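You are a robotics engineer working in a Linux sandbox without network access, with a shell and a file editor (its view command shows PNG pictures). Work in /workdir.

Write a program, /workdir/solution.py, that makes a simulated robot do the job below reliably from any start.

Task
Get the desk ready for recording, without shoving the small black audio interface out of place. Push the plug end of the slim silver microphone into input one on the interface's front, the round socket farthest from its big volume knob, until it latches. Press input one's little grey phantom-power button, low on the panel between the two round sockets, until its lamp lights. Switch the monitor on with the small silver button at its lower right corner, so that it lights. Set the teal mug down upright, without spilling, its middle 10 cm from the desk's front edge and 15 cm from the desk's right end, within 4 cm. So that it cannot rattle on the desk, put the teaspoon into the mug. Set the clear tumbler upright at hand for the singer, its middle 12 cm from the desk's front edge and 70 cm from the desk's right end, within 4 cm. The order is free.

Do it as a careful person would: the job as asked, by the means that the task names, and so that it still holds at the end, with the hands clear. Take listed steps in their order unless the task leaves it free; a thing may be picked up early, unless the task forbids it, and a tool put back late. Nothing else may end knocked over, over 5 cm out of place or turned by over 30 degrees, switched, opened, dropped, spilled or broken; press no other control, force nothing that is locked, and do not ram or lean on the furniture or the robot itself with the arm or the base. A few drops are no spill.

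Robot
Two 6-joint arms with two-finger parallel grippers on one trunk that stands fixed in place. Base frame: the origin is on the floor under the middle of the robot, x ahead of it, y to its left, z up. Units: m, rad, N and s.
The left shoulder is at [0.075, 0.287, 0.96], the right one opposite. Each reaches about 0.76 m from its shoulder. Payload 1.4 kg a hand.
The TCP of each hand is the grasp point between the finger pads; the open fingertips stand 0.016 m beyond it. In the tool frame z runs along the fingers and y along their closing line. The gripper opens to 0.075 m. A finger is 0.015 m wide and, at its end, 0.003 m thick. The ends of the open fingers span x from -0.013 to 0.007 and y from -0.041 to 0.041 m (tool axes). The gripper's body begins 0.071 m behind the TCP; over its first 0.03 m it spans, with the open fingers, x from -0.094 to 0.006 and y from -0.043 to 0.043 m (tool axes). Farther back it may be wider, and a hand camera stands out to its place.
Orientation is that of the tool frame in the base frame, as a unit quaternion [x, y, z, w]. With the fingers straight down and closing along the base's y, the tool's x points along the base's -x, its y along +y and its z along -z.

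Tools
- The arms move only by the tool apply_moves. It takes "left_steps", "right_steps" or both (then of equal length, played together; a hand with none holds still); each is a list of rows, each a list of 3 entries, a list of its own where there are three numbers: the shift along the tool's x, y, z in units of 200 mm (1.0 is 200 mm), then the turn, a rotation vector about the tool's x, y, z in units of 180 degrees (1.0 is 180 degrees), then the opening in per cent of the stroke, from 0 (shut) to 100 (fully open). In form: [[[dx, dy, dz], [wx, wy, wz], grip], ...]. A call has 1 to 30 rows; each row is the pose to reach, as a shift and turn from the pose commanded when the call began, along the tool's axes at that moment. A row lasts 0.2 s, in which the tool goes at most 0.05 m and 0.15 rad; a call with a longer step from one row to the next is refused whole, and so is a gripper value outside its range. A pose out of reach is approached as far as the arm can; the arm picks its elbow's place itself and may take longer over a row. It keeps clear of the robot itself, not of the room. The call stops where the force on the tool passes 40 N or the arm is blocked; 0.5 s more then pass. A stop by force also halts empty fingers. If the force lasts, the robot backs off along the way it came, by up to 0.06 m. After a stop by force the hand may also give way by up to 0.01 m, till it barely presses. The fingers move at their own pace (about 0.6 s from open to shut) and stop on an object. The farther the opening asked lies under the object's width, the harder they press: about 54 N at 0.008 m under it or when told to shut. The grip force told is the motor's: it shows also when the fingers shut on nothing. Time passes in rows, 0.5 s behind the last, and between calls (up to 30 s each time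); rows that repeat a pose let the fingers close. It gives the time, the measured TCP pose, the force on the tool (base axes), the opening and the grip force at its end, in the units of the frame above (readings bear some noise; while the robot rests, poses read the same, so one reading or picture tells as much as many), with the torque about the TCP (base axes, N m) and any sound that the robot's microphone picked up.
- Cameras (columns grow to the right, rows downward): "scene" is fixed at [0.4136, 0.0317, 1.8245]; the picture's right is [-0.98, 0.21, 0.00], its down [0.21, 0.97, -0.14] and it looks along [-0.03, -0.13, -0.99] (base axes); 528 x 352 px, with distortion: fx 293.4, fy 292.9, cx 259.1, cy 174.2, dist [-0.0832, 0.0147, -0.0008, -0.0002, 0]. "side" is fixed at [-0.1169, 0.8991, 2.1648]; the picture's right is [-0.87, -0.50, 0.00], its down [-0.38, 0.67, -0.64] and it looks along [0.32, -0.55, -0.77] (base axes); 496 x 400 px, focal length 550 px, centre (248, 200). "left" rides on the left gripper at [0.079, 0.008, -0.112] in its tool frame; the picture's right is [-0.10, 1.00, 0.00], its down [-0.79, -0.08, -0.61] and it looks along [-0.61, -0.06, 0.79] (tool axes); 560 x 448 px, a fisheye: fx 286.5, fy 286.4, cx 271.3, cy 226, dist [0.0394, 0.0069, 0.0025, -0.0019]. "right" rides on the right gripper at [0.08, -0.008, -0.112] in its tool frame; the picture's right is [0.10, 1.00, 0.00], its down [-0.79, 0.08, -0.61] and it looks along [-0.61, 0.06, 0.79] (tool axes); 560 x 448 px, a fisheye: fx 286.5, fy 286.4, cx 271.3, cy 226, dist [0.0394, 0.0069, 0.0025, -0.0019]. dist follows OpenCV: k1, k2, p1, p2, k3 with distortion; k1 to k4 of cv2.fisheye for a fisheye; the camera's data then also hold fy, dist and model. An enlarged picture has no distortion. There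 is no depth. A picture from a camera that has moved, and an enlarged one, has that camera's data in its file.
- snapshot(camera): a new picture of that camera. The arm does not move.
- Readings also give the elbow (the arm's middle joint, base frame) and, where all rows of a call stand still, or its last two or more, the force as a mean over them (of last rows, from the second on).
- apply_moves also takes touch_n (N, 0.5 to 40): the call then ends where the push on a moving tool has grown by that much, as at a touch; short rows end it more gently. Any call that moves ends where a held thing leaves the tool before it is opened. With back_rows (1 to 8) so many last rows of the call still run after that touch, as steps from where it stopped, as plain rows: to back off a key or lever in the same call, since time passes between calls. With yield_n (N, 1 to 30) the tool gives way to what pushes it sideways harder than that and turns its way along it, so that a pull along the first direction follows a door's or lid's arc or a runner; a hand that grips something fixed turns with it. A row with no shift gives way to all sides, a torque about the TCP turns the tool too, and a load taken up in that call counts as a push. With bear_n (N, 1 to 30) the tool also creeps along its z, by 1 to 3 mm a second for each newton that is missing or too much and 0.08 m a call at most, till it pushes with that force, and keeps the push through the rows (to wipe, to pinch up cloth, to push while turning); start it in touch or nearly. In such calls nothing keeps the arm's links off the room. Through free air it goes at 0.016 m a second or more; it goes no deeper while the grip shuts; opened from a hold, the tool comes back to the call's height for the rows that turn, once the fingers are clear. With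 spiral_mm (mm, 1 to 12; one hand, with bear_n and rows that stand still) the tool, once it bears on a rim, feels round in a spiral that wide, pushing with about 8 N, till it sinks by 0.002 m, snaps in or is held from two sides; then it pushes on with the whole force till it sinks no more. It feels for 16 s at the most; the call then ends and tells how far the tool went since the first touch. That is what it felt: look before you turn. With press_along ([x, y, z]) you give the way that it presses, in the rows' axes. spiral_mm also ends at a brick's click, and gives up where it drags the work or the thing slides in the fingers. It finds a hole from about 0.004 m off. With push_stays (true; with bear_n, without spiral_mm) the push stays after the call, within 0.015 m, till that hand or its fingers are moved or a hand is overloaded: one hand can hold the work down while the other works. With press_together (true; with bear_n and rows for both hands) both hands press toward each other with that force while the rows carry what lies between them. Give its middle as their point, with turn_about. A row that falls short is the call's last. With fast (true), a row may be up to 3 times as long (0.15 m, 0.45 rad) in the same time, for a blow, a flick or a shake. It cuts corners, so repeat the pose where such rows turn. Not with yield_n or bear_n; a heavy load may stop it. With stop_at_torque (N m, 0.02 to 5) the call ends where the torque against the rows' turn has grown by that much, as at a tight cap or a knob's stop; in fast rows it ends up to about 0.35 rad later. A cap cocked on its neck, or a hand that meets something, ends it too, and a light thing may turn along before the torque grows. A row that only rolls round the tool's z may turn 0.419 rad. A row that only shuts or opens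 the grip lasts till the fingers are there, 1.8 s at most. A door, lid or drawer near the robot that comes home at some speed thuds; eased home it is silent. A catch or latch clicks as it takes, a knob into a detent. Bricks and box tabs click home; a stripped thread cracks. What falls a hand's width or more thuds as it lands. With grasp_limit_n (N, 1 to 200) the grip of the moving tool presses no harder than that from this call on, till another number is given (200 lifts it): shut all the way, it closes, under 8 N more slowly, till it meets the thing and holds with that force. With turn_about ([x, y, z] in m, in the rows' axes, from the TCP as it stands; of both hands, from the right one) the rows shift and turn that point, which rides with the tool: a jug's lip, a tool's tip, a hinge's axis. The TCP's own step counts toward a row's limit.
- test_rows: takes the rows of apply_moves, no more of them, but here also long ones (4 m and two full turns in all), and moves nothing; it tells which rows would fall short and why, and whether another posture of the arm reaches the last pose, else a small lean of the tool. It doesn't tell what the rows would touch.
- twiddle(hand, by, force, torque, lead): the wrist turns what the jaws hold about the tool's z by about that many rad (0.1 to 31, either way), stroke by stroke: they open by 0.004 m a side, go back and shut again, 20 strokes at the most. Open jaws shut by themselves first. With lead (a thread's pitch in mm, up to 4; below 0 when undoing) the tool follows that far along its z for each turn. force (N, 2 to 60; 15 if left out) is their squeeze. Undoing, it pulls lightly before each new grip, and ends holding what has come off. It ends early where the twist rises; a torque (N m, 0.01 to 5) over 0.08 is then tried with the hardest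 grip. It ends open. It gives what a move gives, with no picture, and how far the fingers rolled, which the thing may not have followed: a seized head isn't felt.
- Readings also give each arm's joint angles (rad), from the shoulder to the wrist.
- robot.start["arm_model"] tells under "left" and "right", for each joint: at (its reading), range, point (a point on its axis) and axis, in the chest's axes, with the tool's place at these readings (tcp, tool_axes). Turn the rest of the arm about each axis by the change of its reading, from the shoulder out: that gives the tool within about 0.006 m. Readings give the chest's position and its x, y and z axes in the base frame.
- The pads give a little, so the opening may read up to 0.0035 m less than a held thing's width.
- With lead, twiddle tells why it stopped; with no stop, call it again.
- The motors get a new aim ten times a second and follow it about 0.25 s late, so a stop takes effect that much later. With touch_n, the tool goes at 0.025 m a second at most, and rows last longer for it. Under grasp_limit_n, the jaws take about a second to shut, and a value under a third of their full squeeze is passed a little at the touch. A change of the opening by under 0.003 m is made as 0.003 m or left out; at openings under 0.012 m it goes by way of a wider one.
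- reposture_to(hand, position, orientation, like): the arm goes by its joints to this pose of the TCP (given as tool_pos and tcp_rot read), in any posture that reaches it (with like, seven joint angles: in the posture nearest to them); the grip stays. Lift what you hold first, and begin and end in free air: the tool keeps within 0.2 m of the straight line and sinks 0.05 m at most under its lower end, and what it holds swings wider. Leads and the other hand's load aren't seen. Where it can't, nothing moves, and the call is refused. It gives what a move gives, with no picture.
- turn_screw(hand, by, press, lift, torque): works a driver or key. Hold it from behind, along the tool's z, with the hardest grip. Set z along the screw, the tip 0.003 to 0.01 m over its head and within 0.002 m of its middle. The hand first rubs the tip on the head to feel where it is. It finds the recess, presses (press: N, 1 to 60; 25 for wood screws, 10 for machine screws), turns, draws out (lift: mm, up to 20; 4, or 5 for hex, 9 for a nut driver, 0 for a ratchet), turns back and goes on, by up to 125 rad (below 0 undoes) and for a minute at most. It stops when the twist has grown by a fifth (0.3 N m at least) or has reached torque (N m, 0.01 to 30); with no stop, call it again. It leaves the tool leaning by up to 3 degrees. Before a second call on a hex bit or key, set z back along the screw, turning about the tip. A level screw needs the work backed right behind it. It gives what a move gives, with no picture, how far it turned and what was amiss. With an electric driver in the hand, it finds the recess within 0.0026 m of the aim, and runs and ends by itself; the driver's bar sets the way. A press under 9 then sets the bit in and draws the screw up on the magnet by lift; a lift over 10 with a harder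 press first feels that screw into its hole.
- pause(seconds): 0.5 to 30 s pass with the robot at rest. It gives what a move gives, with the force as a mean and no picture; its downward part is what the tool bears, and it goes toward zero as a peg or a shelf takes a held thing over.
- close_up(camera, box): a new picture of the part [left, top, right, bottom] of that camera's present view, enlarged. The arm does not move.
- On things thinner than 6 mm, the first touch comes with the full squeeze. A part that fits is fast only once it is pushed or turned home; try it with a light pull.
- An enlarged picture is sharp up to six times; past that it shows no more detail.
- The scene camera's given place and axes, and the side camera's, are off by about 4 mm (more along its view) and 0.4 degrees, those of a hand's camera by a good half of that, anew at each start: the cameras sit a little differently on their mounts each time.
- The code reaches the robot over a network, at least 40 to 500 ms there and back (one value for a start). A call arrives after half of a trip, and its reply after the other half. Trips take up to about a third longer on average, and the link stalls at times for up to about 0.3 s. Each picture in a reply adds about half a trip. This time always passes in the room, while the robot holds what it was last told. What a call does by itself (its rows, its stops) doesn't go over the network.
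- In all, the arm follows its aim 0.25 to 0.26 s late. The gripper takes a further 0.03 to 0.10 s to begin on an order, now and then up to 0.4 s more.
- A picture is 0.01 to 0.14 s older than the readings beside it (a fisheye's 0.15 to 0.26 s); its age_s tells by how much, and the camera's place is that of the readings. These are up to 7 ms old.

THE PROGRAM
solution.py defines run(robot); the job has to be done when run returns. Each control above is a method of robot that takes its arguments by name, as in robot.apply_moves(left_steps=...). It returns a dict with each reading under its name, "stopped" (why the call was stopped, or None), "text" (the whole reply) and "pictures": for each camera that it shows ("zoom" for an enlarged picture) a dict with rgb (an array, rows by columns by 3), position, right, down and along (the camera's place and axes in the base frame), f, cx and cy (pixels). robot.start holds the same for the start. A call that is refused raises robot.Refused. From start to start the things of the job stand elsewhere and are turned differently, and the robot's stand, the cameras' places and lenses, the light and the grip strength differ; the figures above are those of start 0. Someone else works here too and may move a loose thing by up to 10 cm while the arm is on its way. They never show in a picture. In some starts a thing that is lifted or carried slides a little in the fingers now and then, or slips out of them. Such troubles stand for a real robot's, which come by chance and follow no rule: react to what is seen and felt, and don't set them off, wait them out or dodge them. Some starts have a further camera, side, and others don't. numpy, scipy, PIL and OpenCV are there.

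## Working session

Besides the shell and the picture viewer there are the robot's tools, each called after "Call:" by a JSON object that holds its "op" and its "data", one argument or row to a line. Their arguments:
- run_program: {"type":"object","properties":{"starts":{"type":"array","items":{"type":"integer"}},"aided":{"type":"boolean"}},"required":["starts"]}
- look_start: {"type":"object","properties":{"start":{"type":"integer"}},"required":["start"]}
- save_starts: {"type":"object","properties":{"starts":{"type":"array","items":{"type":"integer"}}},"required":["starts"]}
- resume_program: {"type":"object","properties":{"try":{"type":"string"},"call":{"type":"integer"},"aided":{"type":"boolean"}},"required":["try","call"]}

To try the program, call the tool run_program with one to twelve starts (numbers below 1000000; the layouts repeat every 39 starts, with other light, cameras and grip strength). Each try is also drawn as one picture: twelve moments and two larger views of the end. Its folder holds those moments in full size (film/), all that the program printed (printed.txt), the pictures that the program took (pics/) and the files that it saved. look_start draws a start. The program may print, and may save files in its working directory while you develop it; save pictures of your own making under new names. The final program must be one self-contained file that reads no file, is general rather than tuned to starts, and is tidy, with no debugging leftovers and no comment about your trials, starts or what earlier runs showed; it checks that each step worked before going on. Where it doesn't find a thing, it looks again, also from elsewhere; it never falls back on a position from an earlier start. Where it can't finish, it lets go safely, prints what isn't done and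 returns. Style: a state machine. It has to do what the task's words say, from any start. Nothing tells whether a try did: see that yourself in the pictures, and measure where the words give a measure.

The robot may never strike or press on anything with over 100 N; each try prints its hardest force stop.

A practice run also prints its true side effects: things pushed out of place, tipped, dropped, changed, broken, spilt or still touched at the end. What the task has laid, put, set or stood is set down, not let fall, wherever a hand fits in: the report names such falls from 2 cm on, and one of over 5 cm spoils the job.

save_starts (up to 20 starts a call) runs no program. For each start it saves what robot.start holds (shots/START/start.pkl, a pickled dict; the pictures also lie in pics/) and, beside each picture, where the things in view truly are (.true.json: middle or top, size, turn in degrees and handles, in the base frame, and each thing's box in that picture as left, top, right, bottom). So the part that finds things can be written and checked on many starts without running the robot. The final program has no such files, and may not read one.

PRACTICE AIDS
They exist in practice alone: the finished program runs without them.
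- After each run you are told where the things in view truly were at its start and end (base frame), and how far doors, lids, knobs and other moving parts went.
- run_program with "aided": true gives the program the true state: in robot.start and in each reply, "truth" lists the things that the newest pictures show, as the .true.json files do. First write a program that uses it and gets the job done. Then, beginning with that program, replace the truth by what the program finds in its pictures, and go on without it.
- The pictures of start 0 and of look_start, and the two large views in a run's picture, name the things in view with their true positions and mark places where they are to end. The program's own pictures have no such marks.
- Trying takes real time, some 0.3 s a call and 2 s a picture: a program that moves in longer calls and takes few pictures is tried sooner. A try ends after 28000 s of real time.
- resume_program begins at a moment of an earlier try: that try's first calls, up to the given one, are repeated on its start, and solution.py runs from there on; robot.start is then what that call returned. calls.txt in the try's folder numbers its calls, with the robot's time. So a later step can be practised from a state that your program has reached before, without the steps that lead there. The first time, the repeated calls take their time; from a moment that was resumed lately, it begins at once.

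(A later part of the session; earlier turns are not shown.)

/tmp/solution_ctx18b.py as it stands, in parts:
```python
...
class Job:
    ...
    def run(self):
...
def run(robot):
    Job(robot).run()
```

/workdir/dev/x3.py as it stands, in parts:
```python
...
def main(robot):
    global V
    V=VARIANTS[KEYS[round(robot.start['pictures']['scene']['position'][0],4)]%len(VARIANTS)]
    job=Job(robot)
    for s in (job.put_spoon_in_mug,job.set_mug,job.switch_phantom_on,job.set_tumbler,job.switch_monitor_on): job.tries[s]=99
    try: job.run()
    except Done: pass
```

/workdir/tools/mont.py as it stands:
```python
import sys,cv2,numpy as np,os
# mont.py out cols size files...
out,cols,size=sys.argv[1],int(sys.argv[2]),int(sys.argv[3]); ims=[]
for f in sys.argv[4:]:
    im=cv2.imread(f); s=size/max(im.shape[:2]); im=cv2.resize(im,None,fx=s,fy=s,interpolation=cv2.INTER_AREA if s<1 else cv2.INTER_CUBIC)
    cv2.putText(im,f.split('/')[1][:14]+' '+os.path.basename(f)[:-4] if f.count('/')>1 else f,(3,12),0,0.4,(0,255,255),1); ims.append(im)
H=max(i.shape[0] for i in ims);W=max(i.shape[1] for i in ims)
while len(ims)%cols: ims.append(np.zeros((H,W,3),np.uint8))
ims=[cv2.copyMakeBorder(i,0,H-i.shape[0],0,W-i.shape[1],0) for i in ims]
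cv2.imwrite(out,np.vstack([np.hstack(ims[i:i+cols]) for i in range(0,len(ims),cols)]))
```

Call:
{"op": "run_program", "data": {
  "starts": [546,549,552,556,559,563,566,570,573,577,580,583]
}}

```text
start 546: the program ran to its end; ended at 374 s after 249 calls; force stops 0; side effects: none; picture: runs/083_start546/film.png
truly, at the start (base frame, m): audio interface middle [0.555, -0.057, 0.761], turned -84.0 degrees; mug middle [0.394, -0.339, 0.775], turned 103.0 degrees; desk front top [0.385, 0.25, 0.728], turned -90.0 degrees; teaspoon middle [0.336, -0.147, 0.735], turned 14.0 degrees; tumbler middle [0.449, 0.307, 0.774], turned -91.0 degrees; headphone volume knob middle [0.497, -0.158, 0.783], turned to 0.0 degrees (shut 0.0, open 270.0); main volume knob middle [0.492, -0.129, 0.776], turned to 45.0 degrees (shut 0.0, open 270.0); condenser microphone middle [0.332, 0.2, 0.738], turned -90.0 degrees; monitor mix knob middle [0.487, -0.059, 0.78], turned to 135.0 degrees (shut 0.0, open 270.0); input two gain knob middle [0.484, -0.04, 0.781], turned to 0.0 degrees (shut 0.0, open 270.0); headphone plug middle [0.502, -0.158, 0.755], turned -84.0 degrees; input one gain knob middle [0.48, 0.003, 0.78], turned to 0.0 degrees (shut 0.0, open 270.0); memory card middle [0.546, 0.182, 0.729], turned -78.0 degrees; right speaker power switch middle [0.72, -0.133, 1.109], turned to -11.0 degrees (shut -11.0, open 11.0)
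truly, at the end (base frame, m): audio interface middle [0.55, -0.054, 0.763], turned -85.0 degrees; mug middle [0.345, -0.262, 0.775], turned 105.0 degrees; desk front top [0.385, 0.25, 0.728], turned -90.0 degrees; teaspoon middle [0.364, -0.285, 0.796], turned 170.0 degrees; tumbler middle [0.364, 0.28, 0.774], turned -87.0 degrees
truly, parts that move: headphone volume knob turns from 0 (shut) to 270 (open) degrees: 0 at the start, 0 to 0 on the way, 0 at the end; main volume knob turns from 0 (shut) to 270 (open) degrees: 45 at the start, 45 to 45 on the way, 45 at the end; monitor mix knob turns from 0 (shut) to 270 (open) degrees: 135 at the start, 135 to 135 on the way, 135 at the end; input two gain knob turns from 0 (shut) to 270 (open) degrees: 0 at the start, 0 to 0 on the way, 0 at the end; input one gain knob turns from 0 (shut) to 270 (open) degrees: 0 at the start, 0 to 0 on the way, 0 at the end; right speaker power switch turns from -11 (shut) to 11 (open) degrees: -11 at the start, -11 to -11 on the way, -11 at the end; monitor power button slides from 0 (shut) to 2 (open) mm: -0 at the start, -0 to 1.5 on the way, -0 at the end; enter key slides from 0 (shut) to 2 (open) mm: -0 at the start, -0 to -0 on the way, -0 at the end
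The desk is ready for recording.

start 549: the program ran to its end; ended at 458 s after 243 calls; force stops 0; side effects: none; picture: runs/083_start549/film.png
truly, at the start (base frame, m): audio interface middle [0.555, -0.057, 0.761], turned -84.0 degrees; mug middle [0.483, -0.253, 0.775], turned -113.0 degrees; desk front top [0.385, 0.25, 0.728], turned -90.0 degrees; teaspoon middle [0.317, -0.22, 0.735], turned -112.0 degrees; tumbler middle [0.419, 0.319, 0.774], turned 52.0 degrees; headphone volume knob middle [0.497, -0.158, 0.783], turned to 0.0 degrees (shut 0.0, open 270.0); condenser microphone middle [0.332, 0.2, 0.738], turned -90.0 degrees; main volume knob middle [0.492, -0.129, 0.776], turned to 45.0 degrees (shut 0.0, open 270.0); monitor mix knob middle [0.487, -0.059, 0.78], turned to 135.0 degrees (shut 0.0, open 270.0); input two gain knob middle [0.484, -0.04, 0.781], turned to 0.0 degrees (shut 0.0, open 270.0); headphone plug middle [0.502, -0.158, 0.755], turned -84.0 degrees; input one gain knob middle [0.48, 0.003, 0.78], turned to 0.0 degrees (shut 0.0, open 270.0); memory card middle [0.546, 0.182, 0.729], turned -78.0 degrees; right speaker power switch middle [0.72, -0.133, 1.109], turned to -11.0 degrees (shut -11.0, open 11.0)
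truly, at the end (base frame, m): audio interface middle [0.55, -0.054, 0.763], turned -85.0 degrees; mug middle [0.347, -0.279, 0.775], turned -113.0 degrees; desk front top [0.385, 0.25, 0.728], turned -90.0 degrees; teaspoon middle [0.364, -0.263, 0.793], turned -167.0 degrees; tumbler middle [0.376, 0.285, 0.774], turned 52.0 degrees
truly, parts that move: headphone volume knob turns from 0 (shut) to 270 (open) degrees: 0 at the start, 0 to 0 on the way, 0 at the end; main volume knob turns from 0 (shut) to 270 (open) degrees: 45 at the start, 45 to 45 on the way, 45 at the end; monitor mix knob turns from 0 (shut) to 270 (open) degrees: 135 at the start, 135 to 135 on the way, 135 at the end; input two gain knob turns from 0 (shut) to 270 (open) degrees: 0 at the start, 0 to 0 on the way, 0 at the end; input one gain knob turns from 0 (shut) to 270 (open) degrees: 0 at the start, 0 to 0 on the way, 0 at the end; right speaker power switch turns from -11 (shut) to 11 (open) degrees: -11 at the start, -11 to -11 on the way, -11 at the end; monitor power button slides from 0 (shut) to 2 (open) mm: -0 at the start, -0 to 1.5 on the way, -0 at the end; metronome weight slides from 0 (shut) to 70 (open) mm: 35 at the start, 35 to 35 on the way, 35 at the end
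put_spoon_in_mug: the right arm stopped early: stopped in row 5 (right hand): the held thing left the tool; the commanded pose is now the measured one
The desk is ready for recording.

start 552: the program ran to its end; ended at 412 s after 268 calls; force stops 0; side effects: none; picture: runs/083_start552/film.png
truly, at the start (base frame, m): audio interface middle [0.605, -0.057, 0.761], turned -84.0 degrees; mug middle [0.487, -0.361, 0.775], turned -130.0 degrees; desk front top [0.435, 0.25, 0.728], turned -90.0 degrees; teaspoon middle [0.358, -0.213, 0.735], turned 5.0 degrees; tumbler middle [0.481, 0.279, 0.774], turned -109.0 degrees; condenser microphone middle [0.382, 0.2, 0.738], turned -90.0 degrees; headphone volume knob middle [0.547, -0.158, 0.783], turned to 0.0 degrees (shut 0.0, open 270.0); main volume knob middle [0.542, -0.129, 0.776], turned to 45.0 degrees (shut 0.0, open 270.0); monitor mix knob middle [0.537, -0.059, 0.78], turned to 135.0 degrees (shut 0.0, open 270.0); input two gain knob middle [0.534, -0.04, 0.781], turned to 0.0 degrees (shut 0.0, open 270.0); headphone plug middle [0.552, -0.158, 0.755], turned -84.0 degrees; input one gain knob middle [0.53, 0.003, 0.78], turned to 0.0 degrees (shut 0.0, open 270.0)
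truly, at the end (base frame, m): audio interface middle [0.6, -0.054, 0.763], turned -85.0 degrees; mug middle [0.399, -0.271, 0.775], turned -131.0 degrees; desk front top [0.435, 0.25, 0.728], turned -90.0 degrees; teaspoon middle [0.427, -0.257, 0.795], turned -179.0 degrees; tumbler middle [0.415, 0.284, 0.774], turned -108.0 degrees
truly, parts that move: headphone volume knob turns from 0 (shut) to 270 (open) degrees: 0 at the start, 0 to 0 on the way, 0 at the end; main volume knob turns from 0 (shut) to 270 (open) degrees: 45 at the start, 45 to 45 on the way, 45 at the end; monitor mix knob turns from 0 (shut) to 270 (open) degrees: 135 at the start, 135 to 135 on the way, 135 at the end; input two gain knob turns from 0 (shut) to 270 (open) degrees: 0 at the start, 0 to 0 on the way, 0 at the end; input one gain knob turns from 0 (shut) to 270 (open) degrees: 0 at the start, 0 to 0 on the way, 0 at the end; monitor power button slides from 0 (shut) to 2 (open) mm: -0 at the start, -0 to 1.5 on the way, -0 at the end; right speaker power switch turns from -11 (shut) to 11 (open) degrees: -11 at the start, -11 to -11 on the way, -11 at the end; metronome weight slides from 0 (shut) to 70 (open) mm: 35 at the start, 35 to 35 on the way, 35 at the end
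The desk is ready for recording.

start 556: the program ran to its end; ended at 694 s after 369 calls; force stops 1, the hardest at 40 N; side effects: none; picture: runs/083_start556/film.png
truly, at the start (base frame, m): audio interface middle [0.505, -0.007, 0.761], turned -84.0 degrees; mug middle [0.33, -0.277, 0.775], turned -146.0 degrees; desk front top [0.335, 0.3, 0.728], turned -90.0 degrees; teaspoon middle [0.315, 0.003, 0.735], turned 36.0 degrees; tumbler middle [0.423, 0.198, 0.774], turned 171.0 degrees; condenser microphone middle [0.282, 0.25, 0.738], turned -90.0 degrees; input one gain knob middle [0.43, 0.053, 0.78], turned to 0.0 degrees (shut 0.0, open 270.0); input two gain knob middle [0.434, 0.01, 0.781], turned to 0.0 degrees (shut 0.0, open 270.0); monitor mix knob middle [0.437, -0.009, 0.78], turned to 135.0 degrees (shut 0.0, open 270.0); memory card middle [0.496, 0.232, 0.729], turned -78.0 degrees; main volume knob middle [0.442, -0.079, 0.776], turned to 45.0 degrees (shut 0.0, open 270.0); enter key middle [0.534, 0.29, 0.736], slid to -0.0 (shut 0.0, open 0.002); headphone volume knob middle [0.447, -0.108, 0.783], turned to 0.0 degrees (shut 0.0, open 270.0); keypad point key middle [0.534, 0.308, 0.736], slid to -0.0 (shut 0.0, open 0.002); keypad equals key middle [0.553, 0.291, 0.738], slid to -0.0 (shut 0.0, open 0.002); keypad zero key middle [0.533, 0.334, 0.736], slid to -0.0 (shut 0.0, open 0.002)
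truly, at the end (base frame, m): audio interface middle [0.501, -0.008, 0.763], turned -84.0 degrees; mug middle [0.293, -0.22, 0.775], turned -150.0 degrees; desk front top [0.335, 0.3, 0.728], turned -90.0 degrees; teaspoon middle [0.318, -0.212, 0.792], turned -167.0 degrees; tumbler middle [0.322, 0.33, 0.774], turned 169.0 degrees; wireless mouse middle [0.34, 0.72, 0.752], turned -90.0 degrees; mouse pad middle [0.34, 0.72, 0.729], turned -90.0 degrees; right mouse button middle [0.369, 0.704, 0.762], slid to -0.0 (shut 0.0, open 0.001); scroll wheel middle [0.37, 0.72, 0.76], turned to 0.0 degrees (shut 0.0, open 360.0); left mouse button middle [0.369, 0.736, 0.762], slid to -0.0 (shut 0.0, open 0.001)
truly, parts that move: input one gain knob turns from 0 (shut) to 270 (open) degrees: 0 at the start, 0 to 0 on the way, 0 at the end; input two gain knob turns from 0 (shut) to 270 (open) degrees: 0 at the start, 0 to 0 on the way, 0 at the end; monitor mix knob turns from 0 (shut) to 270 (open) degrees: 135 at the start, 135 to 135 on the way, 135 at the end; main volume knob turns from 0 (shut) to 270 (open) degrees: 45 at the start, 45 to 45 on the way, 45 at the end; enter key slides from 0 (shut) to 2 (open) mm: -0 at the start, -0 to -0 on the way, -0 at the end; headphone volume knob turns from 0 (shut) to 270 (open) degrees: 0 at the start, 0 to 0 on the way, 0 at the end; keypad point key slides from 0 (shut) to 2 (open) mm: -0 at the start, -0 to -0 on the way, -0 at the end; keypad equals key slides from 0 (shut) to 2 (open) mm: -0 at the start, -0 to -0 on the way, -0 at the end
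plug_in: the left arm stopped early: stopped in row 3 (left hand): the force on the tool passed its limit at 40 N (the readings are from after the stop); the commanded pose is now the measured one
The desk is ready for recording.

start 559: the program ran to its end; ended at 500 s after 267 calls; force stops 0; side effects: none; picture: runs/083_start559/film.png
truly, at the start (base frame, m): audio interface middle [0.555, -0.057, 0.761], turned -84.0 degrees; mug middle [0.419, -0.352, 0.775], turned 156.0 degrees; desk front top [0.385, 0.25, 0.728], turned -90.0 degrees; teaspoon middle [0.323, -0.232, 0.735], turned 153.0 degrees; tumbler middle [0.495, 0.368, 0.774], turned -2.0 degrees; condenser microphone middle [0.332, 0.2, 0.738], turned -90.0 degrees; input one gain knob middle [0.48, 0.003, 0.78], turned to 0.0 degrees (shut 0.0, open 270.0); monitor mix knob middle [0.487, -0.058, 0.78], turned to 135.0 degrees (shut 0.0, open 270.0); input two gain knob middle [0.484, -0.04, 0.781], turned to 0.0 degrees (shut 0.0, open 270.0); main volume knob middle [0.492, -0.129, 0.776], turned to 45.0 degrees (shut 0.0, open 270.0); headphone volume knob middle [0.497, -0.158, 0.783], turned to 0.0 degrees (shut 0.0, open 270.0); headphone plug middle [0.502, -0.158, 0.755], turned -84.0 degrees; memory card middle [0.546, 0.182, 0.729], turned -78.0 degrees
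truly, at the end (base frame, m): audio interface middle [0.549, -0.058, 0.763], turned -85.0 degrees; mug middle [0.338, -0.266, 0.775], turned 159.0 degrees; desk front top [0.385, 0.25, 0.728], turned -90.0 degrees; teaspoon middle [0.366, -0.274, 0.793], turned -174.0 degrees; tumbler middle [0.369, 0.275, 0.774], turned 1.0 degrees
truly, parts that move: input one gain knob turns from 0 (shut) to 270 (open) degrees: 0 at the start, 0 to 0 on the way, 0 at the end; monitor mix knob turns from 0 (shut) to 270 (open) degrees: 135 at the start, 135 to 135 on the way, 135 at the end; input two gain knob turns from 0 (shut) to 270 (open) degrees: 0 at the start, 0 to 0 on the way, 0 at the end; main volume knob turns from 0 (shut) to 270 (open) degrees: 45 at the start, 45 to 45 on the way, 45 at the end; headphone volume knob turns from 0 (shut) to 270 (open) degrees: 0 at the start, 0 to 0 on the way, 0 at the end; metronome stop slide slides from 0 (shut) to 20 (open) mm: 0 at the start, 0 to 0 on the way, 0 at the end; right speaker power switch turns from -11 (shut) to 11 (open) degrees: -11 at the start, -11 to -11 on the way, -11 at the end; metronome weight slides from 0 (shut) to 70 (open) mm: 35 at the start, 35 to 35 on the way, 35 at the end
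The desk is ready for recording.

start 563: the program ran to its end; ended at 423 s after 229 calls; force stops 0; side effects: none; picture: runs/083_start563/film.png
truly, at the start (base frame, m): audio interface middle [0.605, -0.107, 0.761], turned -84.0 degrees; mug middle [0.457, -0.402, 0.775], turned -83.0 degrees; desk front top [0.435, 0.2, 0.728], turned -90.0 degrees; teaspoon middle [0.399, -0.193, 0.735], turned -68.0 degrees; tumbler middle [0.55, 0.369, 0.774], turned 164.0 degrees; condenser microphone middle [0.382, 0.15, 0.738], turned -90.0 degrees; monitor mix knob middle [0.537, -0.109, 0.78], turned to 135.0 degrees (shut 0.0, open 270.0); input two gain knob middle [0.534, -0.09, 0.781], turned to 0.0 degrees (shut 0.0, open 270.0); main volume knob middle [0.542, -0.179, 0.776], turned to 45.0 degrees (shut 0.0, open 270.0); headphone volume knob middle [0.547, -0.208, 0.783], turned to 0.0 degrees (shut 0.0, open 270.0); input one gain knob middle [0.53, -0.047, 0.78], turned to 0.0 degrees (shut 0.0, open 270.0); headphone plug middle [0.552, -0.208, 0.755], turned -84.0 degrees; memory card middle [0.596, 0.132, 0.729], turned -78.0 degrees
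truly, at the end (base frame, m): audio interface middle [0.601, -0.104, 0.763], turned -85.0 degrees; mug middle [0.4, -0.33, 0.775], turned -84.0 degrees; desk front top [0.435, 0.2, 0.728], turned -90.0 degrees; teaspoon middle [0.417, -0.315, 0.797], turned 163.0 degrees; tumbler middle [0.425, 0.229, 0.774], turned 164.0 degrees
truly, parts that move: monitor mix knob turns from 0 (shut) to 270 (open) degrees: 135 at the start, 135 to 135 on the way, 135 at the end; input two gain knob turns from 0 (shut) to 270 (open) degrees: 0 at the start, 0 to 0 on the way, 0 at the end; main volume knob turns from 0 (shut) to 270 (open) degrees: 45 at the start, 45 to 45 on the way, 45 at the end; headphone volume knob turns from 0 (shut) to 270 (open) degrees: 0 at the start, 0 to 0 on the way, 0 at the end; input one gain knob turns from 0 (shut) to 270 (open) degrees: 0 at the start, 0 to 0 on the way, 0 at the end; right speaker power switch turns from -11 (shut) to 11 (open) degrees: -11 at the start, -11 to -11 on the way, -11 at the end; enter key slides from 0 (shut) to 2 (open) mm: -0 at the start, -0 to -0 on the way, -0 at the end; metronome weight slides from 0 (shut) to 70 (open) mm: 35 at the start, 35 to 35 on the way, 35 at the end
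The desk is ready for recording.

start 566: the program ran to its end; ended at 416 s after 282 calls; force stops 0; side effects: none; picture: runs/083_start566/film.png
truly, at the start (base frame, m): audio interface middle [0.509, -0.061, 0.761], turned -79.0 degrees; mug middle [0.397, -0.24, 0.775], turned -71.0 degrees; desk front top [0.335, 0.25, 0.728], turned -90.0 degrees; teaspoon middle [0.255, -0.206, 0.735], turned -126.0 degrees; tumbler middle [0.428, 0.377, 0.774], turned 15.0 degrees; condenser microphone middle [0.282, 0.2, 0.738], turned -90.0 degrees; monitor mix knob middle [0.441, -0.069, 0.779], turned to 135.0 degrees (shut 0.0, open 270.0); input two gain knob middle [0.437, -0.051, 0.78], turned to 0.0 degrees (shut 0.0, open 270.0); input one gain knob middle [0.428, -0.008, 0.779], turned to 0.0 degrees (shut 0.0, open 270.0); main volume knob middle [0.453, -0.139, 0.776], turned to 45.0 degrees (shut 0.0, open 270.0); headphone volume knob middle [0.46, -0.167, 0.783], turned to 0.0 degrees (shut 0.0, open 270.0); headphone plug middle [0.465, -0.167, 0.755], turned -79.0 degrees; memory card middle [0.496, 0.182, 0.729], turned -78.0 degrees; enter key middle [0.534, 0.24, 0.736], slid to -0.0 (shut 0.0, open 0.002); keypad point key middle [0.534, 0.258, 0.736], slid to -0.0 (shut 0.0, open 0.002); keypad equals key middle [0.553, 0.241, 0.738], slid to -0.0 (shut 0.0, open 0.002)
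truly, at the end (base frame, m): audio interface middle [0.504, -0.06, 0.763], turned -80.0 degrees; mug middle [0.308, -0.272, 0.775], turned -66.0 degrees; desk front top [0.335, 0.25, 0.728], turned -90.0 degrees; teaspoon middle [0.311, -0.251, 0.794], turned -161.0 degrees; tumbler middle [0.324, 0.281, 0.774], turned 12.0 degrees; wireless mouse middle [0.34, 0.67, 0.752], turned -90.0 degrees; mouse pad middle [0.34, 0.67, 0.729], turned -90.0 degrees; right mouse button middle [0.369, 0.654, 0.762], slid to -0.0 (shut 0.0, open 0.001); scroll wheel middle [0.37, 0.67, 0.76], turned to 0.0 degrees (shut 0.0, open 360.0); left mouse button middle [0.369, 0.686, 0.762], slid to -0.0 (shut 0.0, open 0.001)
truly, parts that move: monitor mix knob turns from 0 (shut) to 270 (open) degrees: 135 at the start, 135 to 135 on the way, 135 at the end; input two gain knob turns from 0 (shut) to 270 (open) degrees: 0 at the start, 0 to 0 on the way, 0 at the end; input one gain knob turns from 0 (shut) to 270 (open) degrees: 0 at the start, 0 to 0 on the way, 0 at the end; main volume knob turns from 0 (shut) to 270 (open) degrees: 45 at the start, 45 to 45 on the way, 45 at the end; headphone volume knob turns from 0 (shut) to 270 (open) degrees: 0 at the start, 0 to 0 on the way, 0 at the end; enter key slides from 0 (shut) to 2 (open) mm: -0 at the start, -0 to -0 on the way, -0 at the end; keypad point key slides from 0 (shut) to 2 (open) mm: -0 at the start, -0 to -0 on the way, -0 at the end; keypad equals key slides from 0 (shut) to 2 (open) mm: -0 at the start, -0 to -0 on the way, -0 at the end
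set_tumbler: the tumbler is not in sight
The desk is ready for recording.

start 570: the program ran to its end; ended at 379 s after 255 calls; force stops 0; side effects: none; picture: runs/083_start570/film.png
truly, at the start (base frame, m): audio interface middle [0.605, -0.057, 0.761], turned -84.0 degrees; mug middle [0.519, -0.296, 0.775], turned -95.0 degrees; desk front top [0.435, 0.25, 0.728], turned -90.0 degrees; teaspoon middle [0.372, -0.25, 0.735], turned 138.0 degrees; tumbler middle [0.453, 0.324, 0.774], turned -111.0 degrees; condenser microphone middle [0.382, 0.2, 0.738], turned -90.0 degrees; headphone volume knob middle [0.547, -0.158, 0.783], turned to 0.0 degrees (shut 0.0, open 270.0); main volume knob middle [0.542, -0.129, 0.776], turned to 45.0 degrees (shut 0.0, open 270.0); monitor mix knob middle [0.537, -0.059, 0.78], turned to 135.0 degrees (shut 0.0, open 270.0); input two gain knob middle [0.534, -0.04, 0.781], turned to 0.0 degrees (shut 0.0, open 270.0); headphone plug middle [0.552, -0.158, 0.755], turned -84.0 degrees; memory card middle [0.596, 0.182, 0.729], turned -78.0 degrees; enter key middle [0.634, 0.24, 0.736], slid to -0.0 (shut 0.0, open 0.002)
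truly, at the end (base frame, m): audio interface middle [0.6, -0.055, 0.763], turned -86.0 degrees; mug middle [0.398, -0.278, 0.775], turned -98.0 degrees; desk front top [0.435, 0.25, 0.728], turned -90.0 degrees; teaspoon middle [0.419, -0.262, 0.797], turned 173.0 degrees; tumbler middle [0.423, 0.282, 0.774], turned -111.0 degrees
truly, parts that move: headphone volume knob turns from 0 (shut) to 270 (open) degrees: 0 at the start, 0 to 0 on the way, 0 at the end; main volume knob turns from 0 (shut) to 270 (open) degrees: 45 at the start, 45 to 45 on the way, 45 at the end; monitor mix knob turns from 0 (shut) to 270 (open) degrees: 135 at the start, 135 to 135 on the way, 135 at the end; input two gain knob turns from 0 (shut) to 270 (open) degrees: 0 at the start, 0 to 0 on the way, 0 at the end; enter key slides from 0 (shut) to 2 (open) mm: -0 at the start, -0 to -0 on the way, -0 at the end; monitor power button slides from 0 (shut) to 2 (open) mm: -0 at the start, -0 to 1.5 on the way, -0 at the end; right speaker power switch turns from -11 (shut) to 11 (open) degrees: -11 at the start, -11 to -11 on the way, -11 at the end; metronome weight slides from 0 (shut) to 70 (open) mm: 35 at the start, 35 to 35 on the way, 35 at the end
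The desk is ready for recording.

start 573: the program ran to its end; ended at 375 s after 222 calls; force stops 0; side effects: none; picture: runs/083_start573/film.png
truly, at the start (base frame, m): audio interface middle [0.555, -0.057, 0.761], turned -84.0 degrees; mug middle [0.419, -0.328, 0.775], turned -145.0 degrees; desk front top [0.385, 0.25, 0.728], turned -90.0 degrees; teaspoon middle [0.314, -0.057, 0.735], turned 164.0 degrees; tumbler middle [0.458, 0.39, 0.774], turned -168.0 degrees; condenser microphone middle [0.332, 0.2, 0.738], turned -90.0 degrees; monitor mix knob middle [0.487, -0.059, 0.78], turned to 135.0 degrees (shut 0.0, open 270.0); input two gain knob middle [0.484, -0.04, 0.781], turned to 0.0 degrees (shut 0.0, open 270.0); input one gain knob middle [0.48, 0.003, 0.78], turned to 0.0 degrees (shut 0.0, open 270.0); main volume knob middle [0.492, -0.129, 0.776], turned to 45.0 degrees (shut 0.0, open 270.0); headphone volume knob middle [0.497, -0.158, 0.783], turned to 0.0 degrees (shut 0.0, open 270.0); headphone plug middle [0.502, -0.158, 0.755], turned -84.0 degrees; memory card middle [0.546, 0.182, 0.729], turned -78.0 degrees
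truly, at the end (base frame, m): audio interface middle [0.551, -0.054, 0.763], turned -85.0 degrees; mug middle [0.342, -0.273, 0.775], turned -148.0 degrees; desk front top [0.385, 0.25, 0.728], turned -90.0 degrees; teaspoon middle [0.365, -0.269, 0.792], turned 172.0 degrees; tumbler middle [0.372, 0.284, 0.774], turned -168.0 degrees; wireless mouse middle [0.39, 0.67, 0.752], turned -90.0 degrees
truly, parts that move: monitor mix knob turns from 0 (shut) to 270 (open) degrees: 135 at the start, 135 to 135 on the way, 135 at the end; input two gain knob turns from 0 (shut) to 270 (open) degrees: 0 at the start, 0 to 0 on the way, 0 at the end; input one gain knob turns from 0 (shut) to 270 (open) degrees: 0 at the start, 0 to 0 on the way, 0 at the end; main volume knob turns from 0 (shut) to 270 (open) degrees: 45 at the start, 45 to 45 on the way, 45 at the end; headphone volume knob turns from 0 (shut) to 270 (open) degrees: 0 at the start, 0 to 0 on the way, 0 at the end; monitor power button slides from 0 (shut) to 2 (open) mm: -0 at the start, -0 to 1.5 on the way, -0 at the end; enter key slides from 0 (shut) to 2 (open) mm: -0 at the start, -0 to -0 on the way, -0 at the end; right speaker power switch turns from -11 (shut) to 11 (open) degrees: -11 at the start, -11 to -11 on the way, -11 at the end
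The desk is ready for recording.

start 577: the program ran to its end; ended at 570 s after 297 calls; force stops 0; side effects: none; picture: runs/083_start577/film.png
truly, at the start (base frame, m): audio interface middle [0.559, -0.111, 0.761], turned -79.0 degrees; mug middle [0.477, -0.275, 0.775], turned 7.0 degrees; desk front top [0.385, 0.2, 0.728], turned -90.0 degrees; teaspoon middle [0.36, -0.08, 0.735], turned 154.0 degrees; tumbler middle [0.429, 0.315, 0.774], turned -150.0 degrees; condenser microphone middle [0.332, 0.15, 0.738], turned -90.0 degrees; monitor mix knob middle [0.491, -0.119, 0.779], turned to 135.0 degrees (shut 0.0, open 270.0); input two gain knob middle [0.487, -0.101, 0.78], turned to 0.0 degrees (shut 0.0, open 270.0); input one gain knob middle [0.478, -0.058, 0.779], turned to 0.0 degrees (shut 0.0, open 270.0); main volume knob middle [0.502, -0.189, 0.776], turned to 45.0 degrees (shut 0.0, open 270.0); headphone volume knob middle [0.51, -0.217, 0.783], turned to 0.0 degrees (shut 0.0, open 270.0); headphone plug middle [0.515, -0.217, 0.755], turned -79.0 degrees; memory card middle [0.546, 0.132, 0.729], turned -78.0 degrees; right speaker power switch middle [0.72, -0.183, 1.109], turned to -11.0 degrees (shut -11.0, open 11.0); enter key middle [0.584, 0.19, 0.736], slid to -0.0 (shut 0.0, open 0.002); keypad point key middle [0.584, 0.208, 0.736], slid to -0.0 (shut 0.0, open 0.002)
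truly, at the end (base frame, m): audio interface middle [0.553, -0.11, 0.763], turned -79.0 degrees; mug middle [0.369, -0.303, 0.775], turned 15.0 degrees; desk front top [0.385, 0.2, 0.728], turned -90.0 degrees; teaspoon middle [0.373, -0.304, 0.798], turned -174.0 degrees; tumbler middle [0.371, 0.225, 0.774], turned -145.0 degrees
truly, parts that move: monitor mix knob turns from 0 (shut) to 270 (open) degrees: 135 at the start, 135 to 135 on the way, 135 at the end; input two gain knob turns from 0 (shut) to 270 (open) degrees: 0 at the start, 0 to 0 on the way, 0 at the end; input one gain knob turns from 0 (shut) to 270 (open) degrees: 0 at the start, 0 to 0 on the way, 0 at the end; main volume knob turns from 0 (shut) to 270 (open) degrees: 45 at the start, 45 to 45 on the way, 45 at the end; headphone volume knob turns from 0 (shut) to 270 (open) degrees: 0 at the start, 0 to 0 on the way, 0 at the end; right speaker power switch turns from -11 (shut) to 11 (open) degrees: -11 at the start, -11 to -11 on the way, -11 at the end; enter key slides from 0 (shut) to 2 (open) mm: -0 at the start, -0 to -0 on the way, -0 at the end; keypad point key slides from 0 (shut) to 2 (open) mm: -0 at the start, -0 to -0 on the way, -0 at the end
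put_spoon_in_mug: the teaspoon is not in sight
put_spoon_in_mug: the right arm stopped early: out of reach
The desk is ready for recording.

start 580: the program ran to its end; ended at 364 s after 241 calls; force stops 0; side effects: none; picture: runs/083_start580/film.png
truly, at the start (base frame, m): audio interface middle [0.609, -0.111, 0.761], turned -79.0 degrees; mug middle [0.504, -0.374, 0.775], turned 147.0 degrees; desk front top [0.435, 0.2, 0.728], turned -90.0 degrees; teaspoon middle [0.38, -0.225, 0.735], turned -31.0 degrees; tumbler middle [0.528, 0.205, 0.774], turned 95.0 degrees; condenser microphone middle [0.382, 0.15, 0.738], turned -90.0 degrees; monitor mix knob middle [0.541, -0.119, 0.779], turned to 135.0 degrees (shut 0.0, open 270.0); input two gain knob middle [0.537, -0.101, 0.78], turned to 0.0 degrees (shut 0.0, open 270.0); input one gain knob middle [0.528, -0.058, 0.779], turned to 0.0 degrees (shut 0.0, open 270.0); main volume knob middle [0.552, -0.189, 0.776], turned to 45.0 degrees (shut 0.0, open 270.0); headphone volume knob middle [0.56, -0.217, 0.783], turned to 0.0 degrees (shut 0.0, open 270.0); headphone plug middle [0.565, -0.217, 0.755], turned -79.0 degrees; memory card middle [0.596, 0.132, 0.729], turned -78.0 degrees
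truly, at the end (base frame, m): audio interface middle [0.604, -0.109, 0.763], turned -79.0 degrees; mug middle [0.389, -0.318, 0.775], turned 156.0 degrees; desk front top [0.435, 0.2, 0.728], turned -90.0 degrees; teaspoon middle [0.414, -0.325, 0.792], turned 177.0 degrees; tumbler middle [0.425, 0.233, 0.774], turned 95.0 degrees
truly, parts that move: monitor mix knob turns from 0 (shut) to 270 (open) degrees: 135 at the start, 135 to 135 on the way, 135 at the end; input two gain knob turns from 0 (shut) to 270 (open) degrees: 0 at the start, 0 to 0 on the way, 0 at the end; input one gain knob turns from 0 (shut) to 270 (open) degrees: 0 at the start, 0 to 0 on the way, 0 at the end; main volume knob turns from 0 (shut) to 270 (open) degrees: 45 at the start, 45 to 45 on the way, 45 at the end; headphone volume knob turns from 0 (shut) to 270 (open) degrees: 0 at the start, 0 to 0 on the way, 0 at the end; monitor power button slides from 0 (shut) to 2 (open) mm: -0 at the start, -0 to 1.5 on the way, -0 at the end; input one phantom power button slides from 0 (shut) to 2 (open) mm: -0 at the start, -0 to 1.4 on the way, -0 at the end; right speaker power switch turns from -11 (shut) to 11 (open) degrees: -11 at the start, -11 to -11 on the way, -11 at the end
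The desk is ready for recording.

start 583: the program ran to its end; ended at 385 s after 251 calls; force stops 0; side effects: none; picture: runs/083_start583/film.png
truly, at the start (base frame, m): audio interface middle [0.555, -0.007, 0.761], turned -84.0 degrees; mug middle [0.483, -0.299, 0.775], turned 27.0 degrees; desk front top [0.385, 0.3, 0.728], turned -90.0 degrees; teaspoon middle [0.357, -0.148, 0.735], turned -23.0 degrees; tumbler middle [0.496, 0.41, 0.774], turned -156.0 degrees; condenser microphone middle [0.332, 0.25, 0.738], turned -90.0 degrees; headphone volume knob middle [0.497, -0.108, 0.783], turned to 0.0 degrees (shut 0.0, open 270.0); input one gain knob middle [0.48, 0.053, 0.78], turned to 0.0 degrees (shut 0.0, open 270.0); main volume knob middle [0.492, -0.079, 0.776], turned to 45.0 degrees (shut 0.0, open 270.0); monitor mix knob middle [0.487, -0.008, 0.78], turned to 135.0 degrees (shut 0.0, open 270.0); input two gain knob middle [0.484, 0.01, 0.781], turned to 0.0 degrees (shut 0.0, open 270.0); headphone plug middle [0.502, -0.108, 0.755], turned -84.0 degrees; memory card middle [0.546, 0.232, 0.729], turned -78.0 degrees; enter key middle [0.584, 0.291, 0.736], slid to -0.0 (shut 0.0, open 0.002); keypad point key middle [0.584, 0.308, 0.736], slid to -0.0 (shut 0.0, open 0.002); keypad equals key middle [0.603, 0.291, 0.738], slid to -0.0 (shut 0.0, open 0.002)
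truly, at the end (base frame, m): audio interface middle [0.55, -0.007, 0.763], turned -84.0 degrees; mug middle [0.356, -0.218, 0.775], turned 17.0 degrees; desk front top [0.385, 0.3, 0.728], turned -90.0 degrees; teaspoon middle [0.348, -0.225, 0.793], turned -178.0 degrees; tumbler middle [0.364, 0.329, 0.774], turned -148.0 degrees
truly, parts that move: headphone volume knob turns from 0 (shut) to 270 (open) degrees: 0 at the start, 0 to 0 on the way, 0 at the end; input one gain knob turns from 0 (shut) to 270 (open) degrees: 0 at the start, 0 to 0 on the way, 0 at the end; main volume knob turns from 0 (shut) to 270 (open) degrees: 45 at the start, 45 to 45 on the way, 45 at the end; monitor mix knob turns from 0 (shut) to 270 (open) degrees: 135 at the start, 135 to 135 on the way, 135 at the end; input two gain knob turns from 0 (shut) to 270 (open) degrees: 0 at the start, 0 to 0 on the way, 0 at the end; enter key slides from 0 (shut) to 2 (open) mm: -0 at the start, -0 to -0 on the way, -0 at the end; keypad point key slides from 0 (shut) to 2 (open) mm: -0 at the start, -0 to -0 on the way, -0 at the end; keypad equals key slides from 0 (shut) to 2 (open) mm: -0 at the start, -0 to -0 on the way, -0 at the end
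set_mug: the right arm stopped early: stopped in row 13 (right hand): the held thing left the tool; the commanded pose is now the measured one
The desk is ready for recording.
```

```bash
cd /workdir && python3 - <<'E'
import numpy as np
R={546:(.385,.25,.345,-.262,105,.364,.28,.364,-.285,.796),549:(.385,.25,.347,-.279,-113,.376,.285,.364,-.263,.793),552:(.435,.25,.399,-.271,-131,.415,.284,.427,-.257,.795),
556:(.335,.3,.293,-.22,-150,.322,.33,.318,-.212,.792),559:(.385,.25,.338,-.266,159,.369,.275,.366,-.274,.793),563:(.435,.2,.4,-.33,-84,.425,.229,.417,-.315,.797),
566:(.335,.25,.308,-.272,-66,.324,.281,.311,-.251,.794),570:(.435,.25,.398,-.278,-98,.423,.282,.419,-.262,.797),573:(.385,.25,.342,-.273,-148,.372,.284,.365,-.269,.792),
577:(.385,.2,.369,-.303,15,.371,.225,.373,-.304,.798),580:(.435,.2,.389,-.318,156,.425,.233,.414,-.325,.792),583:(.385,.3,.356,-.218,17,.364,.329,.348,-.225,.793)}
for s,(X,Y,mx,my,yaw,tx,ty,sx,sy,sz) in R.items():
    b=np.array([mx,my])-0.019*np.array([np.cos(np.radians(yaw)),np.sin(np.radians(yaw))]); g=np.array([X-.03,Y-.52])
    print(s,'mug mm',round(1e3*np.hypot(*(np.array([mx,my])-g))),'(body',round(1e3*np.hypot(*(b-g))),') tumbler',round(1e3*np.hypot(tx-X+.01,ty-Y-.03)),'spoon off axis',round(1e3*np.hypot(*(b-[sx,sy]))),sz)
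E
ls runs/083_start546/film; grep -n "def switch_monitor_on" -B32 -A30 src/60_buttons.py; ls runs/083_start546/pics | tail -30 | grep png | tr '\n' ' '
```

```text
546 mug mm 13 (body 12 ) tumbler 11 spoon off axis 15 0.796
549 mug mm 12 (body 9 ) tumbler 5 spoon off axis 10 0.793
552 mug mm 6 (body 15 ) tumbler 11 spoon off axis 16 0.795
556 mug mm 12 (body 10 ) tumbler 3 spoon off axis 9 0.792
559 mug mm 17 (body 3 ) tumbler 8 spoon off axis 10 0.793
563 mug mm 11 (body 11 ) tumbler 1 spoon off axis 19 0.797
566 mug mm 4 (body 16 ) tumbler 1 spoon off axis 11 0.794
570 mug mm 11 (body 12 ) tumbler 3 spoon off axis 19 0.797
573 mug mm 13 (body 8 ) tumbler 5 spoon off axis 9 0.792
577 mug mm 22 (body 13 ) tumbler 6 spoon off axis 23 0.798
580 mug mm 16 (body 6 ) tumbler 3 spoon off axis 8 0.792
583 mug mm 2 (body 18 ) tumbler 11 spoon off axis 10 0.793
00_0s.png
01_21s.png
02_51s.png
03_70s.png
04_99s.png
05_119s.png
06_149s.png
07_182s.png
08_227s.png
09_267s.png
10_334s.png
11_374s.png
95-        arm.follow([lookout], speed=0.08, rest=2)
96-        panel, _ = look_twice(arm, lambda: look_at_face(rig, arm, PANEL, desk.panel(), 35, 0.2, 0.15),
97-                              elsewhere=lookout.toward(gate, 0.5))
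98-        press(rig, arm, fingering, panel)
99-        note("pic", rig.close_up(arm.side, panel([0.04, 0, 0]), 0.07), tr("box"))
100-    finally:
101-        arm.glide(gate, speed=0.08)
102-
103-
104-def find_bezel(rig, desk, arm):
105-    """Look along the back of the desk for the monitor's lower right corner."""
106-    for along, height in ((0.6, 0.15), (0.6, 0.25), (0.8, 0.15), (0.4, 0.15)):
107-        wall = desk.corner @ Pose([0.45, along, height], turn(EZ * BEZEL.curl) @ np.c_[-EY, EZ, -EX])
108-        lookout = desk.corner @ Pose([0.24, along, height + 0.08], tool_turn(0, 55 * DEGREE))
109-        if arm.reaches(lookout):
110-            arm.travel(lookout)
111-            with suppress(Setback):
112-                picture = rig.close_up(arm.side, wall([[-0.15, -0.08, 0], [0.15, 0.08, 0]]))
113-                return BEZEL.find(picture, wall, 130, 0.3, 0.08)
114-    raise OutOfSight(BEZEL)
115-
116-
117-def monitor_fingering(desk, arm, bezel):
118-    """The shut fingers point at the button nearly level, so that the camera under them can see it."""
119-    turns = (tool_turn(bearing(-bezel.R[:, 2]), pitch * DEGREE) for pitch in (84, 90))
120-    tilted, level = (Fingering(BEZEL, R, TIP, 0.028, force=2.4) for R in turns)
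121-    fingering = tilted if arm.reaches(tilted.at(bezel, -0.02)) else level
122-    if min(desk.hand_room(fingering.at(bezel, gap), 0.0) for gap in (0.0, 0.065)) < 0.008:
123-        raise Setback(f"something is in the way of {BEZEL.name}")
124-    return fingering
125-
126-
127:def switch_monitor_on(rig, desk):
128-    """Press the monitor's button unless its lamp is lit. Gives whether the lamp is lit then."""
129-    arm = rig.left
130-    arm.opening = 0.0
131-    bezel = find_bezel(rig, desk, arm)
132-    note("bezel", (bezel.p - desk.corner.p) * 1e3)
133-    fingering = monitor_fingering(desk, arm, bezel)
134-    arm.follow([fingering.at(bezel, 0.065)], speed=0.12, rest=2)
135-    try:
136-        bezel, picture = look_twice(arm, lambda: look_at_face(rig, arm, BEZEL, bezel, 35, 0.2))
137-        note("bezel", (bezel.p - desk.corner.p) * 1e3)
138-        for _ in range(3):
139-            if BEZEL.lit(picture, bezel):
140-                break
141-            rig.heard = ""
142-            with arm.stretched():
143-                press(rig, arm, fingering, bezel)
144-            arm.step_to(fingering.at(bezel, 0.065))
145-            bezel, picture = look_at_face(rig, arm, BEZEL, bezel)
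146-    finally:
147-        arm.glide(arm.aim.shifted(0.07 * bezel.R[:, 2] + 0.03 * EZ))
148-    return BEZEL.lit(picture, bezel)
231_zoom.png 233_zoom.png 237_zoom.png 243_zoom.png 252_zoom.png 253_zoom.png 254_zoom.png 258_zoom.png 260_zoom.png 262_zoom.png 265_zoom.png 277_zoom.png 284_zoom.png 285_zoom.png 286_zoom.png 
```

```bash
cd /workdir && F=""; for d in runs/083_start*; do F="$F $(ls $d/film/11_*.png)"; done; python3 tools/mont.py /tmp/a.png 4 420 $F; python3 - <<'E'
import glob,json,subprocess,numpy as np
out=[]
for d in sorted(glob.glob('/workdir/runs/083_start*')):
    best=None
    for f in sorted(glob.glob(d+'/pics/*_zoom.json')):
        j=json.load(open(f))
        if abs(j['along'][2])<0.75 and j['position'][0]>0.45 and j['position'][2]<1.0 and j['along'][0]>0.6 and j['along'][2]>-0.1: best=f
    out.append(best.replace('.json','.png') if best else None)
print(out)
subprocess.run(['python3','/workdir/tools/mont.py','/tmp/b.png','6','250']+[o for o in out if o])
E
```

```text
['/workdir/runs/083_start546/pics/277_zoom.png', '/workdir/runs/083_start549/pics/274_zoom.png', '/workdir/runs/083_start552/pics/299_zoom.png', '/workdir/runs/083_start556/pics/409_zoom.png', '/workdir/runs/083_start559/pics/302_zoom.png', '/workdir/runs/083_start563/pics/259_zoom.png', '/workdir/runs/083_start566/pics/312_zoom.png', '/workdir/runs/083_start570/pics/285_zoom.png', '/workdir/runs/083_start573/pics/250_zoom.png', '/workdir/runs/083_start577/pics/332_zoom.png', '/workdir/runs/083_start580/pics/270_zoom.png', '/workdir/runs/083_start583/pics/280_zoom.png']
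```

View /tmp/a.png

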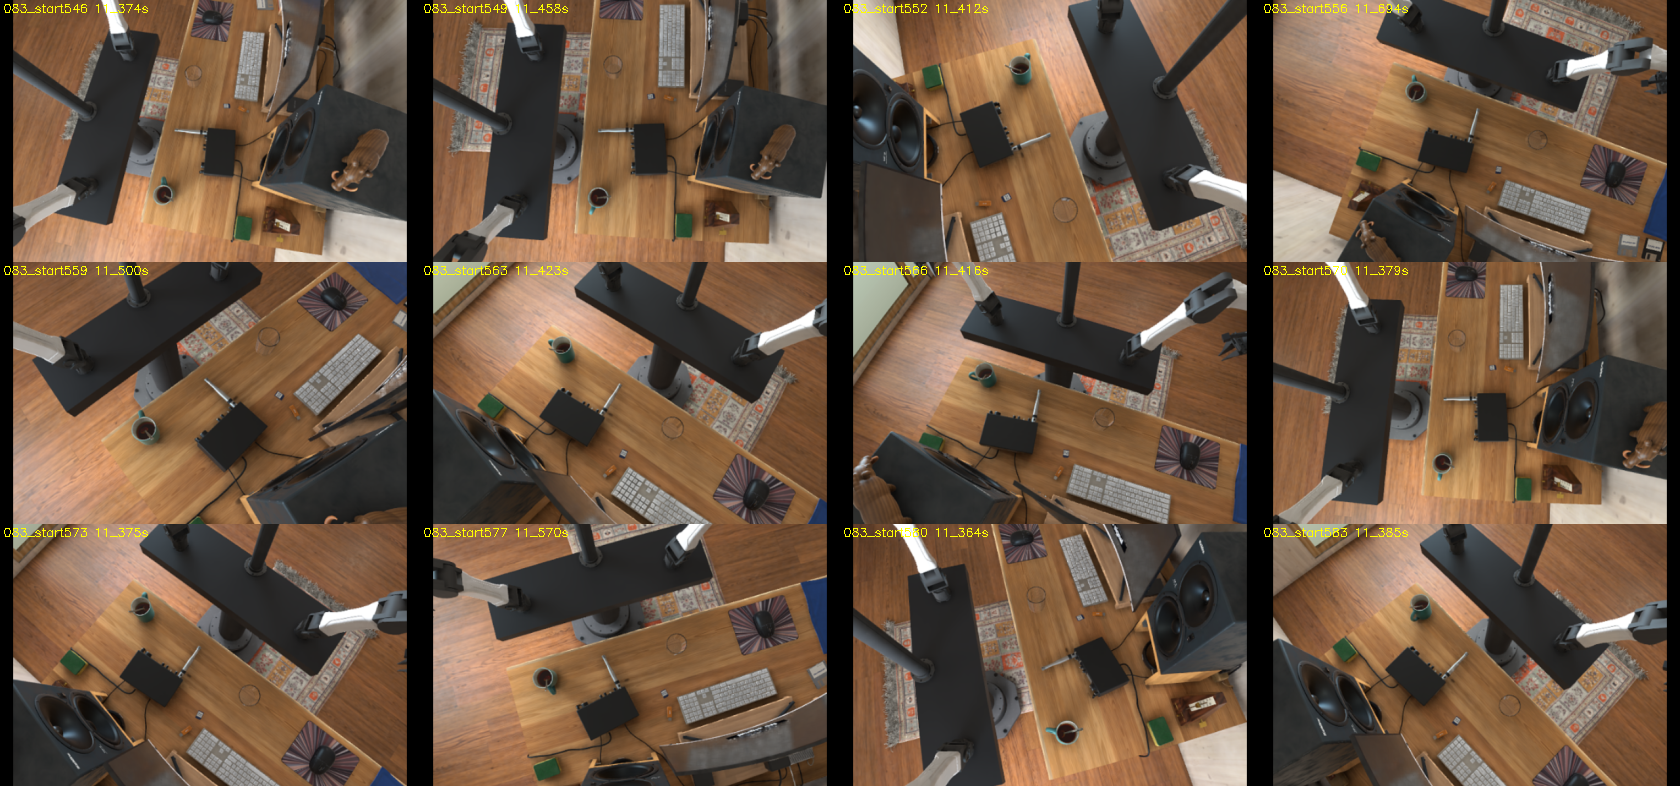

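View /tmp/b.png

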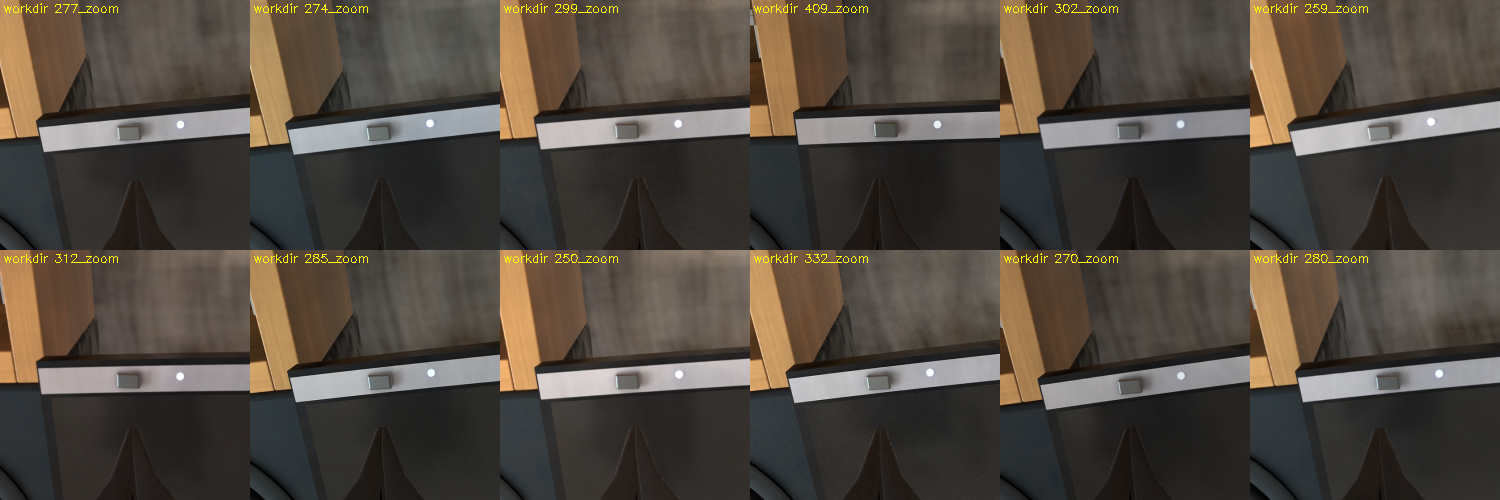

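```bash
cd /workdir && awk '$1>=170 && $1<=330 {printf "%s:%s%s ", $1, $2, ($4=="apply_moves"?"":substr($4,1,1))}' runs/083_start556/calls.txt; echo; python3 - <<'E'
import glob,json,numpy as np
for f in sorted(glob.glob('/workdir/runs/083_start556/pics/*_zoom.json')):
    j=json.load(open(f)); n=f.split('/')[-1][:3]
    if int(n)>190 and j['position'][2]<1.4: print(n,np.round(j['position'],2),end='; ')
E
```

```text
170:312.9 171:314.3 172:315.6 173:316.9 174:318.4 175:319.9 176:321.4 177:323.7 178:325.9 179:331.2 180:332.6 181:333.7r 182:334.0c 183:334.7c 184:335.4c 185:336.2c 186:344.1 187:345.7 188:347.6 189:348.8 190:350.2 191:351.6 192:352.9 193:354.2 194:355.5 195:356.8 196:358.1 197:359.9 198:363.2 199:368.8 200:371.3 201:374.0 202:374.5c 203:376.2 204:376.6c 205:378.4 206:381.0 207:382.5 208:385.1 209:386.6 210:389.1 211:389.5c 212:392.3 213:395.2 214:396.9 215:399.1 216:401.4 217:405.7 218:408.1 219:408.5c 220:412.6 221:413.0c 222:415.8 223:417.4 224:419.7 225:425.1 226:426.4 227:427.6r 228:429.7 229:436.4 230:437.7 231:438.8r 232:439.2c 233:439.9c 234:440.6c 235:441.2c 236:449.0 237:450.6 238:452.5 239:453.8 240:455.0 241:456.3 242:457.7 243:459.0 244:460.3 245:461.7 246:463.0 247:464.7 248:468.0 249:473.3 250:475.1 251:475.4c 252:479.2 253:479.6c 254:482.6 255:484.2 256:485.7 257:487.4 258:487.8c 259:492.1 260:492.5c 261:495.4 262:495.8c 263:497.7 264:500.2 265:500.6c 266:502.6 267:505.1 268:507.0 269:507.4c 270:509.6 271:510.8 272:513.4 273:515.3 274:515.7c 275:517.9 276:519.2 277:521.7 278:523.7 279:524.1c 280:526.4 281:527.7 282:530.2 283:532.2 284:532.5c 285:534.7 286:536.0 287:538.5 288:540.4 289:540.8c 290:543.0 291:544.3 292:546.9 293:548.8 294:549.2c 295:551.4 296:553.9 297:555.4 298:557.8 299:561.5 300:563.5 301:565.7 302:571.3 303:572.6 304:573.7r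 305:575.3 306:582.1 307:583.4 308:584.5r 309:585.0c 310:585.7c 311:586.3c 312:591.5 313:592.8 314:593.2c 315:595.3 316:595.7c 317:597.6 318:600.3 319:602.2 320:602.6c 321:604.6 322:607.1 323:608.6 324:610.9 325:611.4c 326:613.1 327:615.9 328:617.4 329:619.7 330:621.0 
191 [0.23 0.26 0.87]; 197 [0.22 0.26 0.86]; 239 [ 0.27 -0.02  0.83]; 241 [ 0.27 -0.02  0.83]; 249 [ 0.29 -0.01  0.83]; 257 [0.23 0.25 0.86]; 260 [0.23 0.25 0.82]; 292 [0.23 0.25 0.86]; 294 [0.23 0.25 0.82]; 300 [0.22 0.25 0.81]; 302 [0.21 0.09 0.83]; 304 [0.22 0.08 0.81]; 307 [0.23 0.07 0.81]; 311 [0.24 0.08 0.81]; 317 [0.24 0.08 0.81]; 322 [0.24 0.08 0.81]; 327 [0.24 0.08 0.81]; 332 [0.24 0.08 0.81]; 338 [0.25 0.08 0.81]; 359 [0.22 0.31 0.97]; 361 [0.22 0.31 0.93]; 366 [0.21 0.31 0.89]; 371 [0.22 0.27 0.9 ]; 386 [0.31 0.24 0.96]; 388 [0.47 0.22 0.83]; 390 [0.5  0.23 0.82]; 395 [0.51 0.22 0.82]; 409 [0.47 0.23 0.82]; 
```

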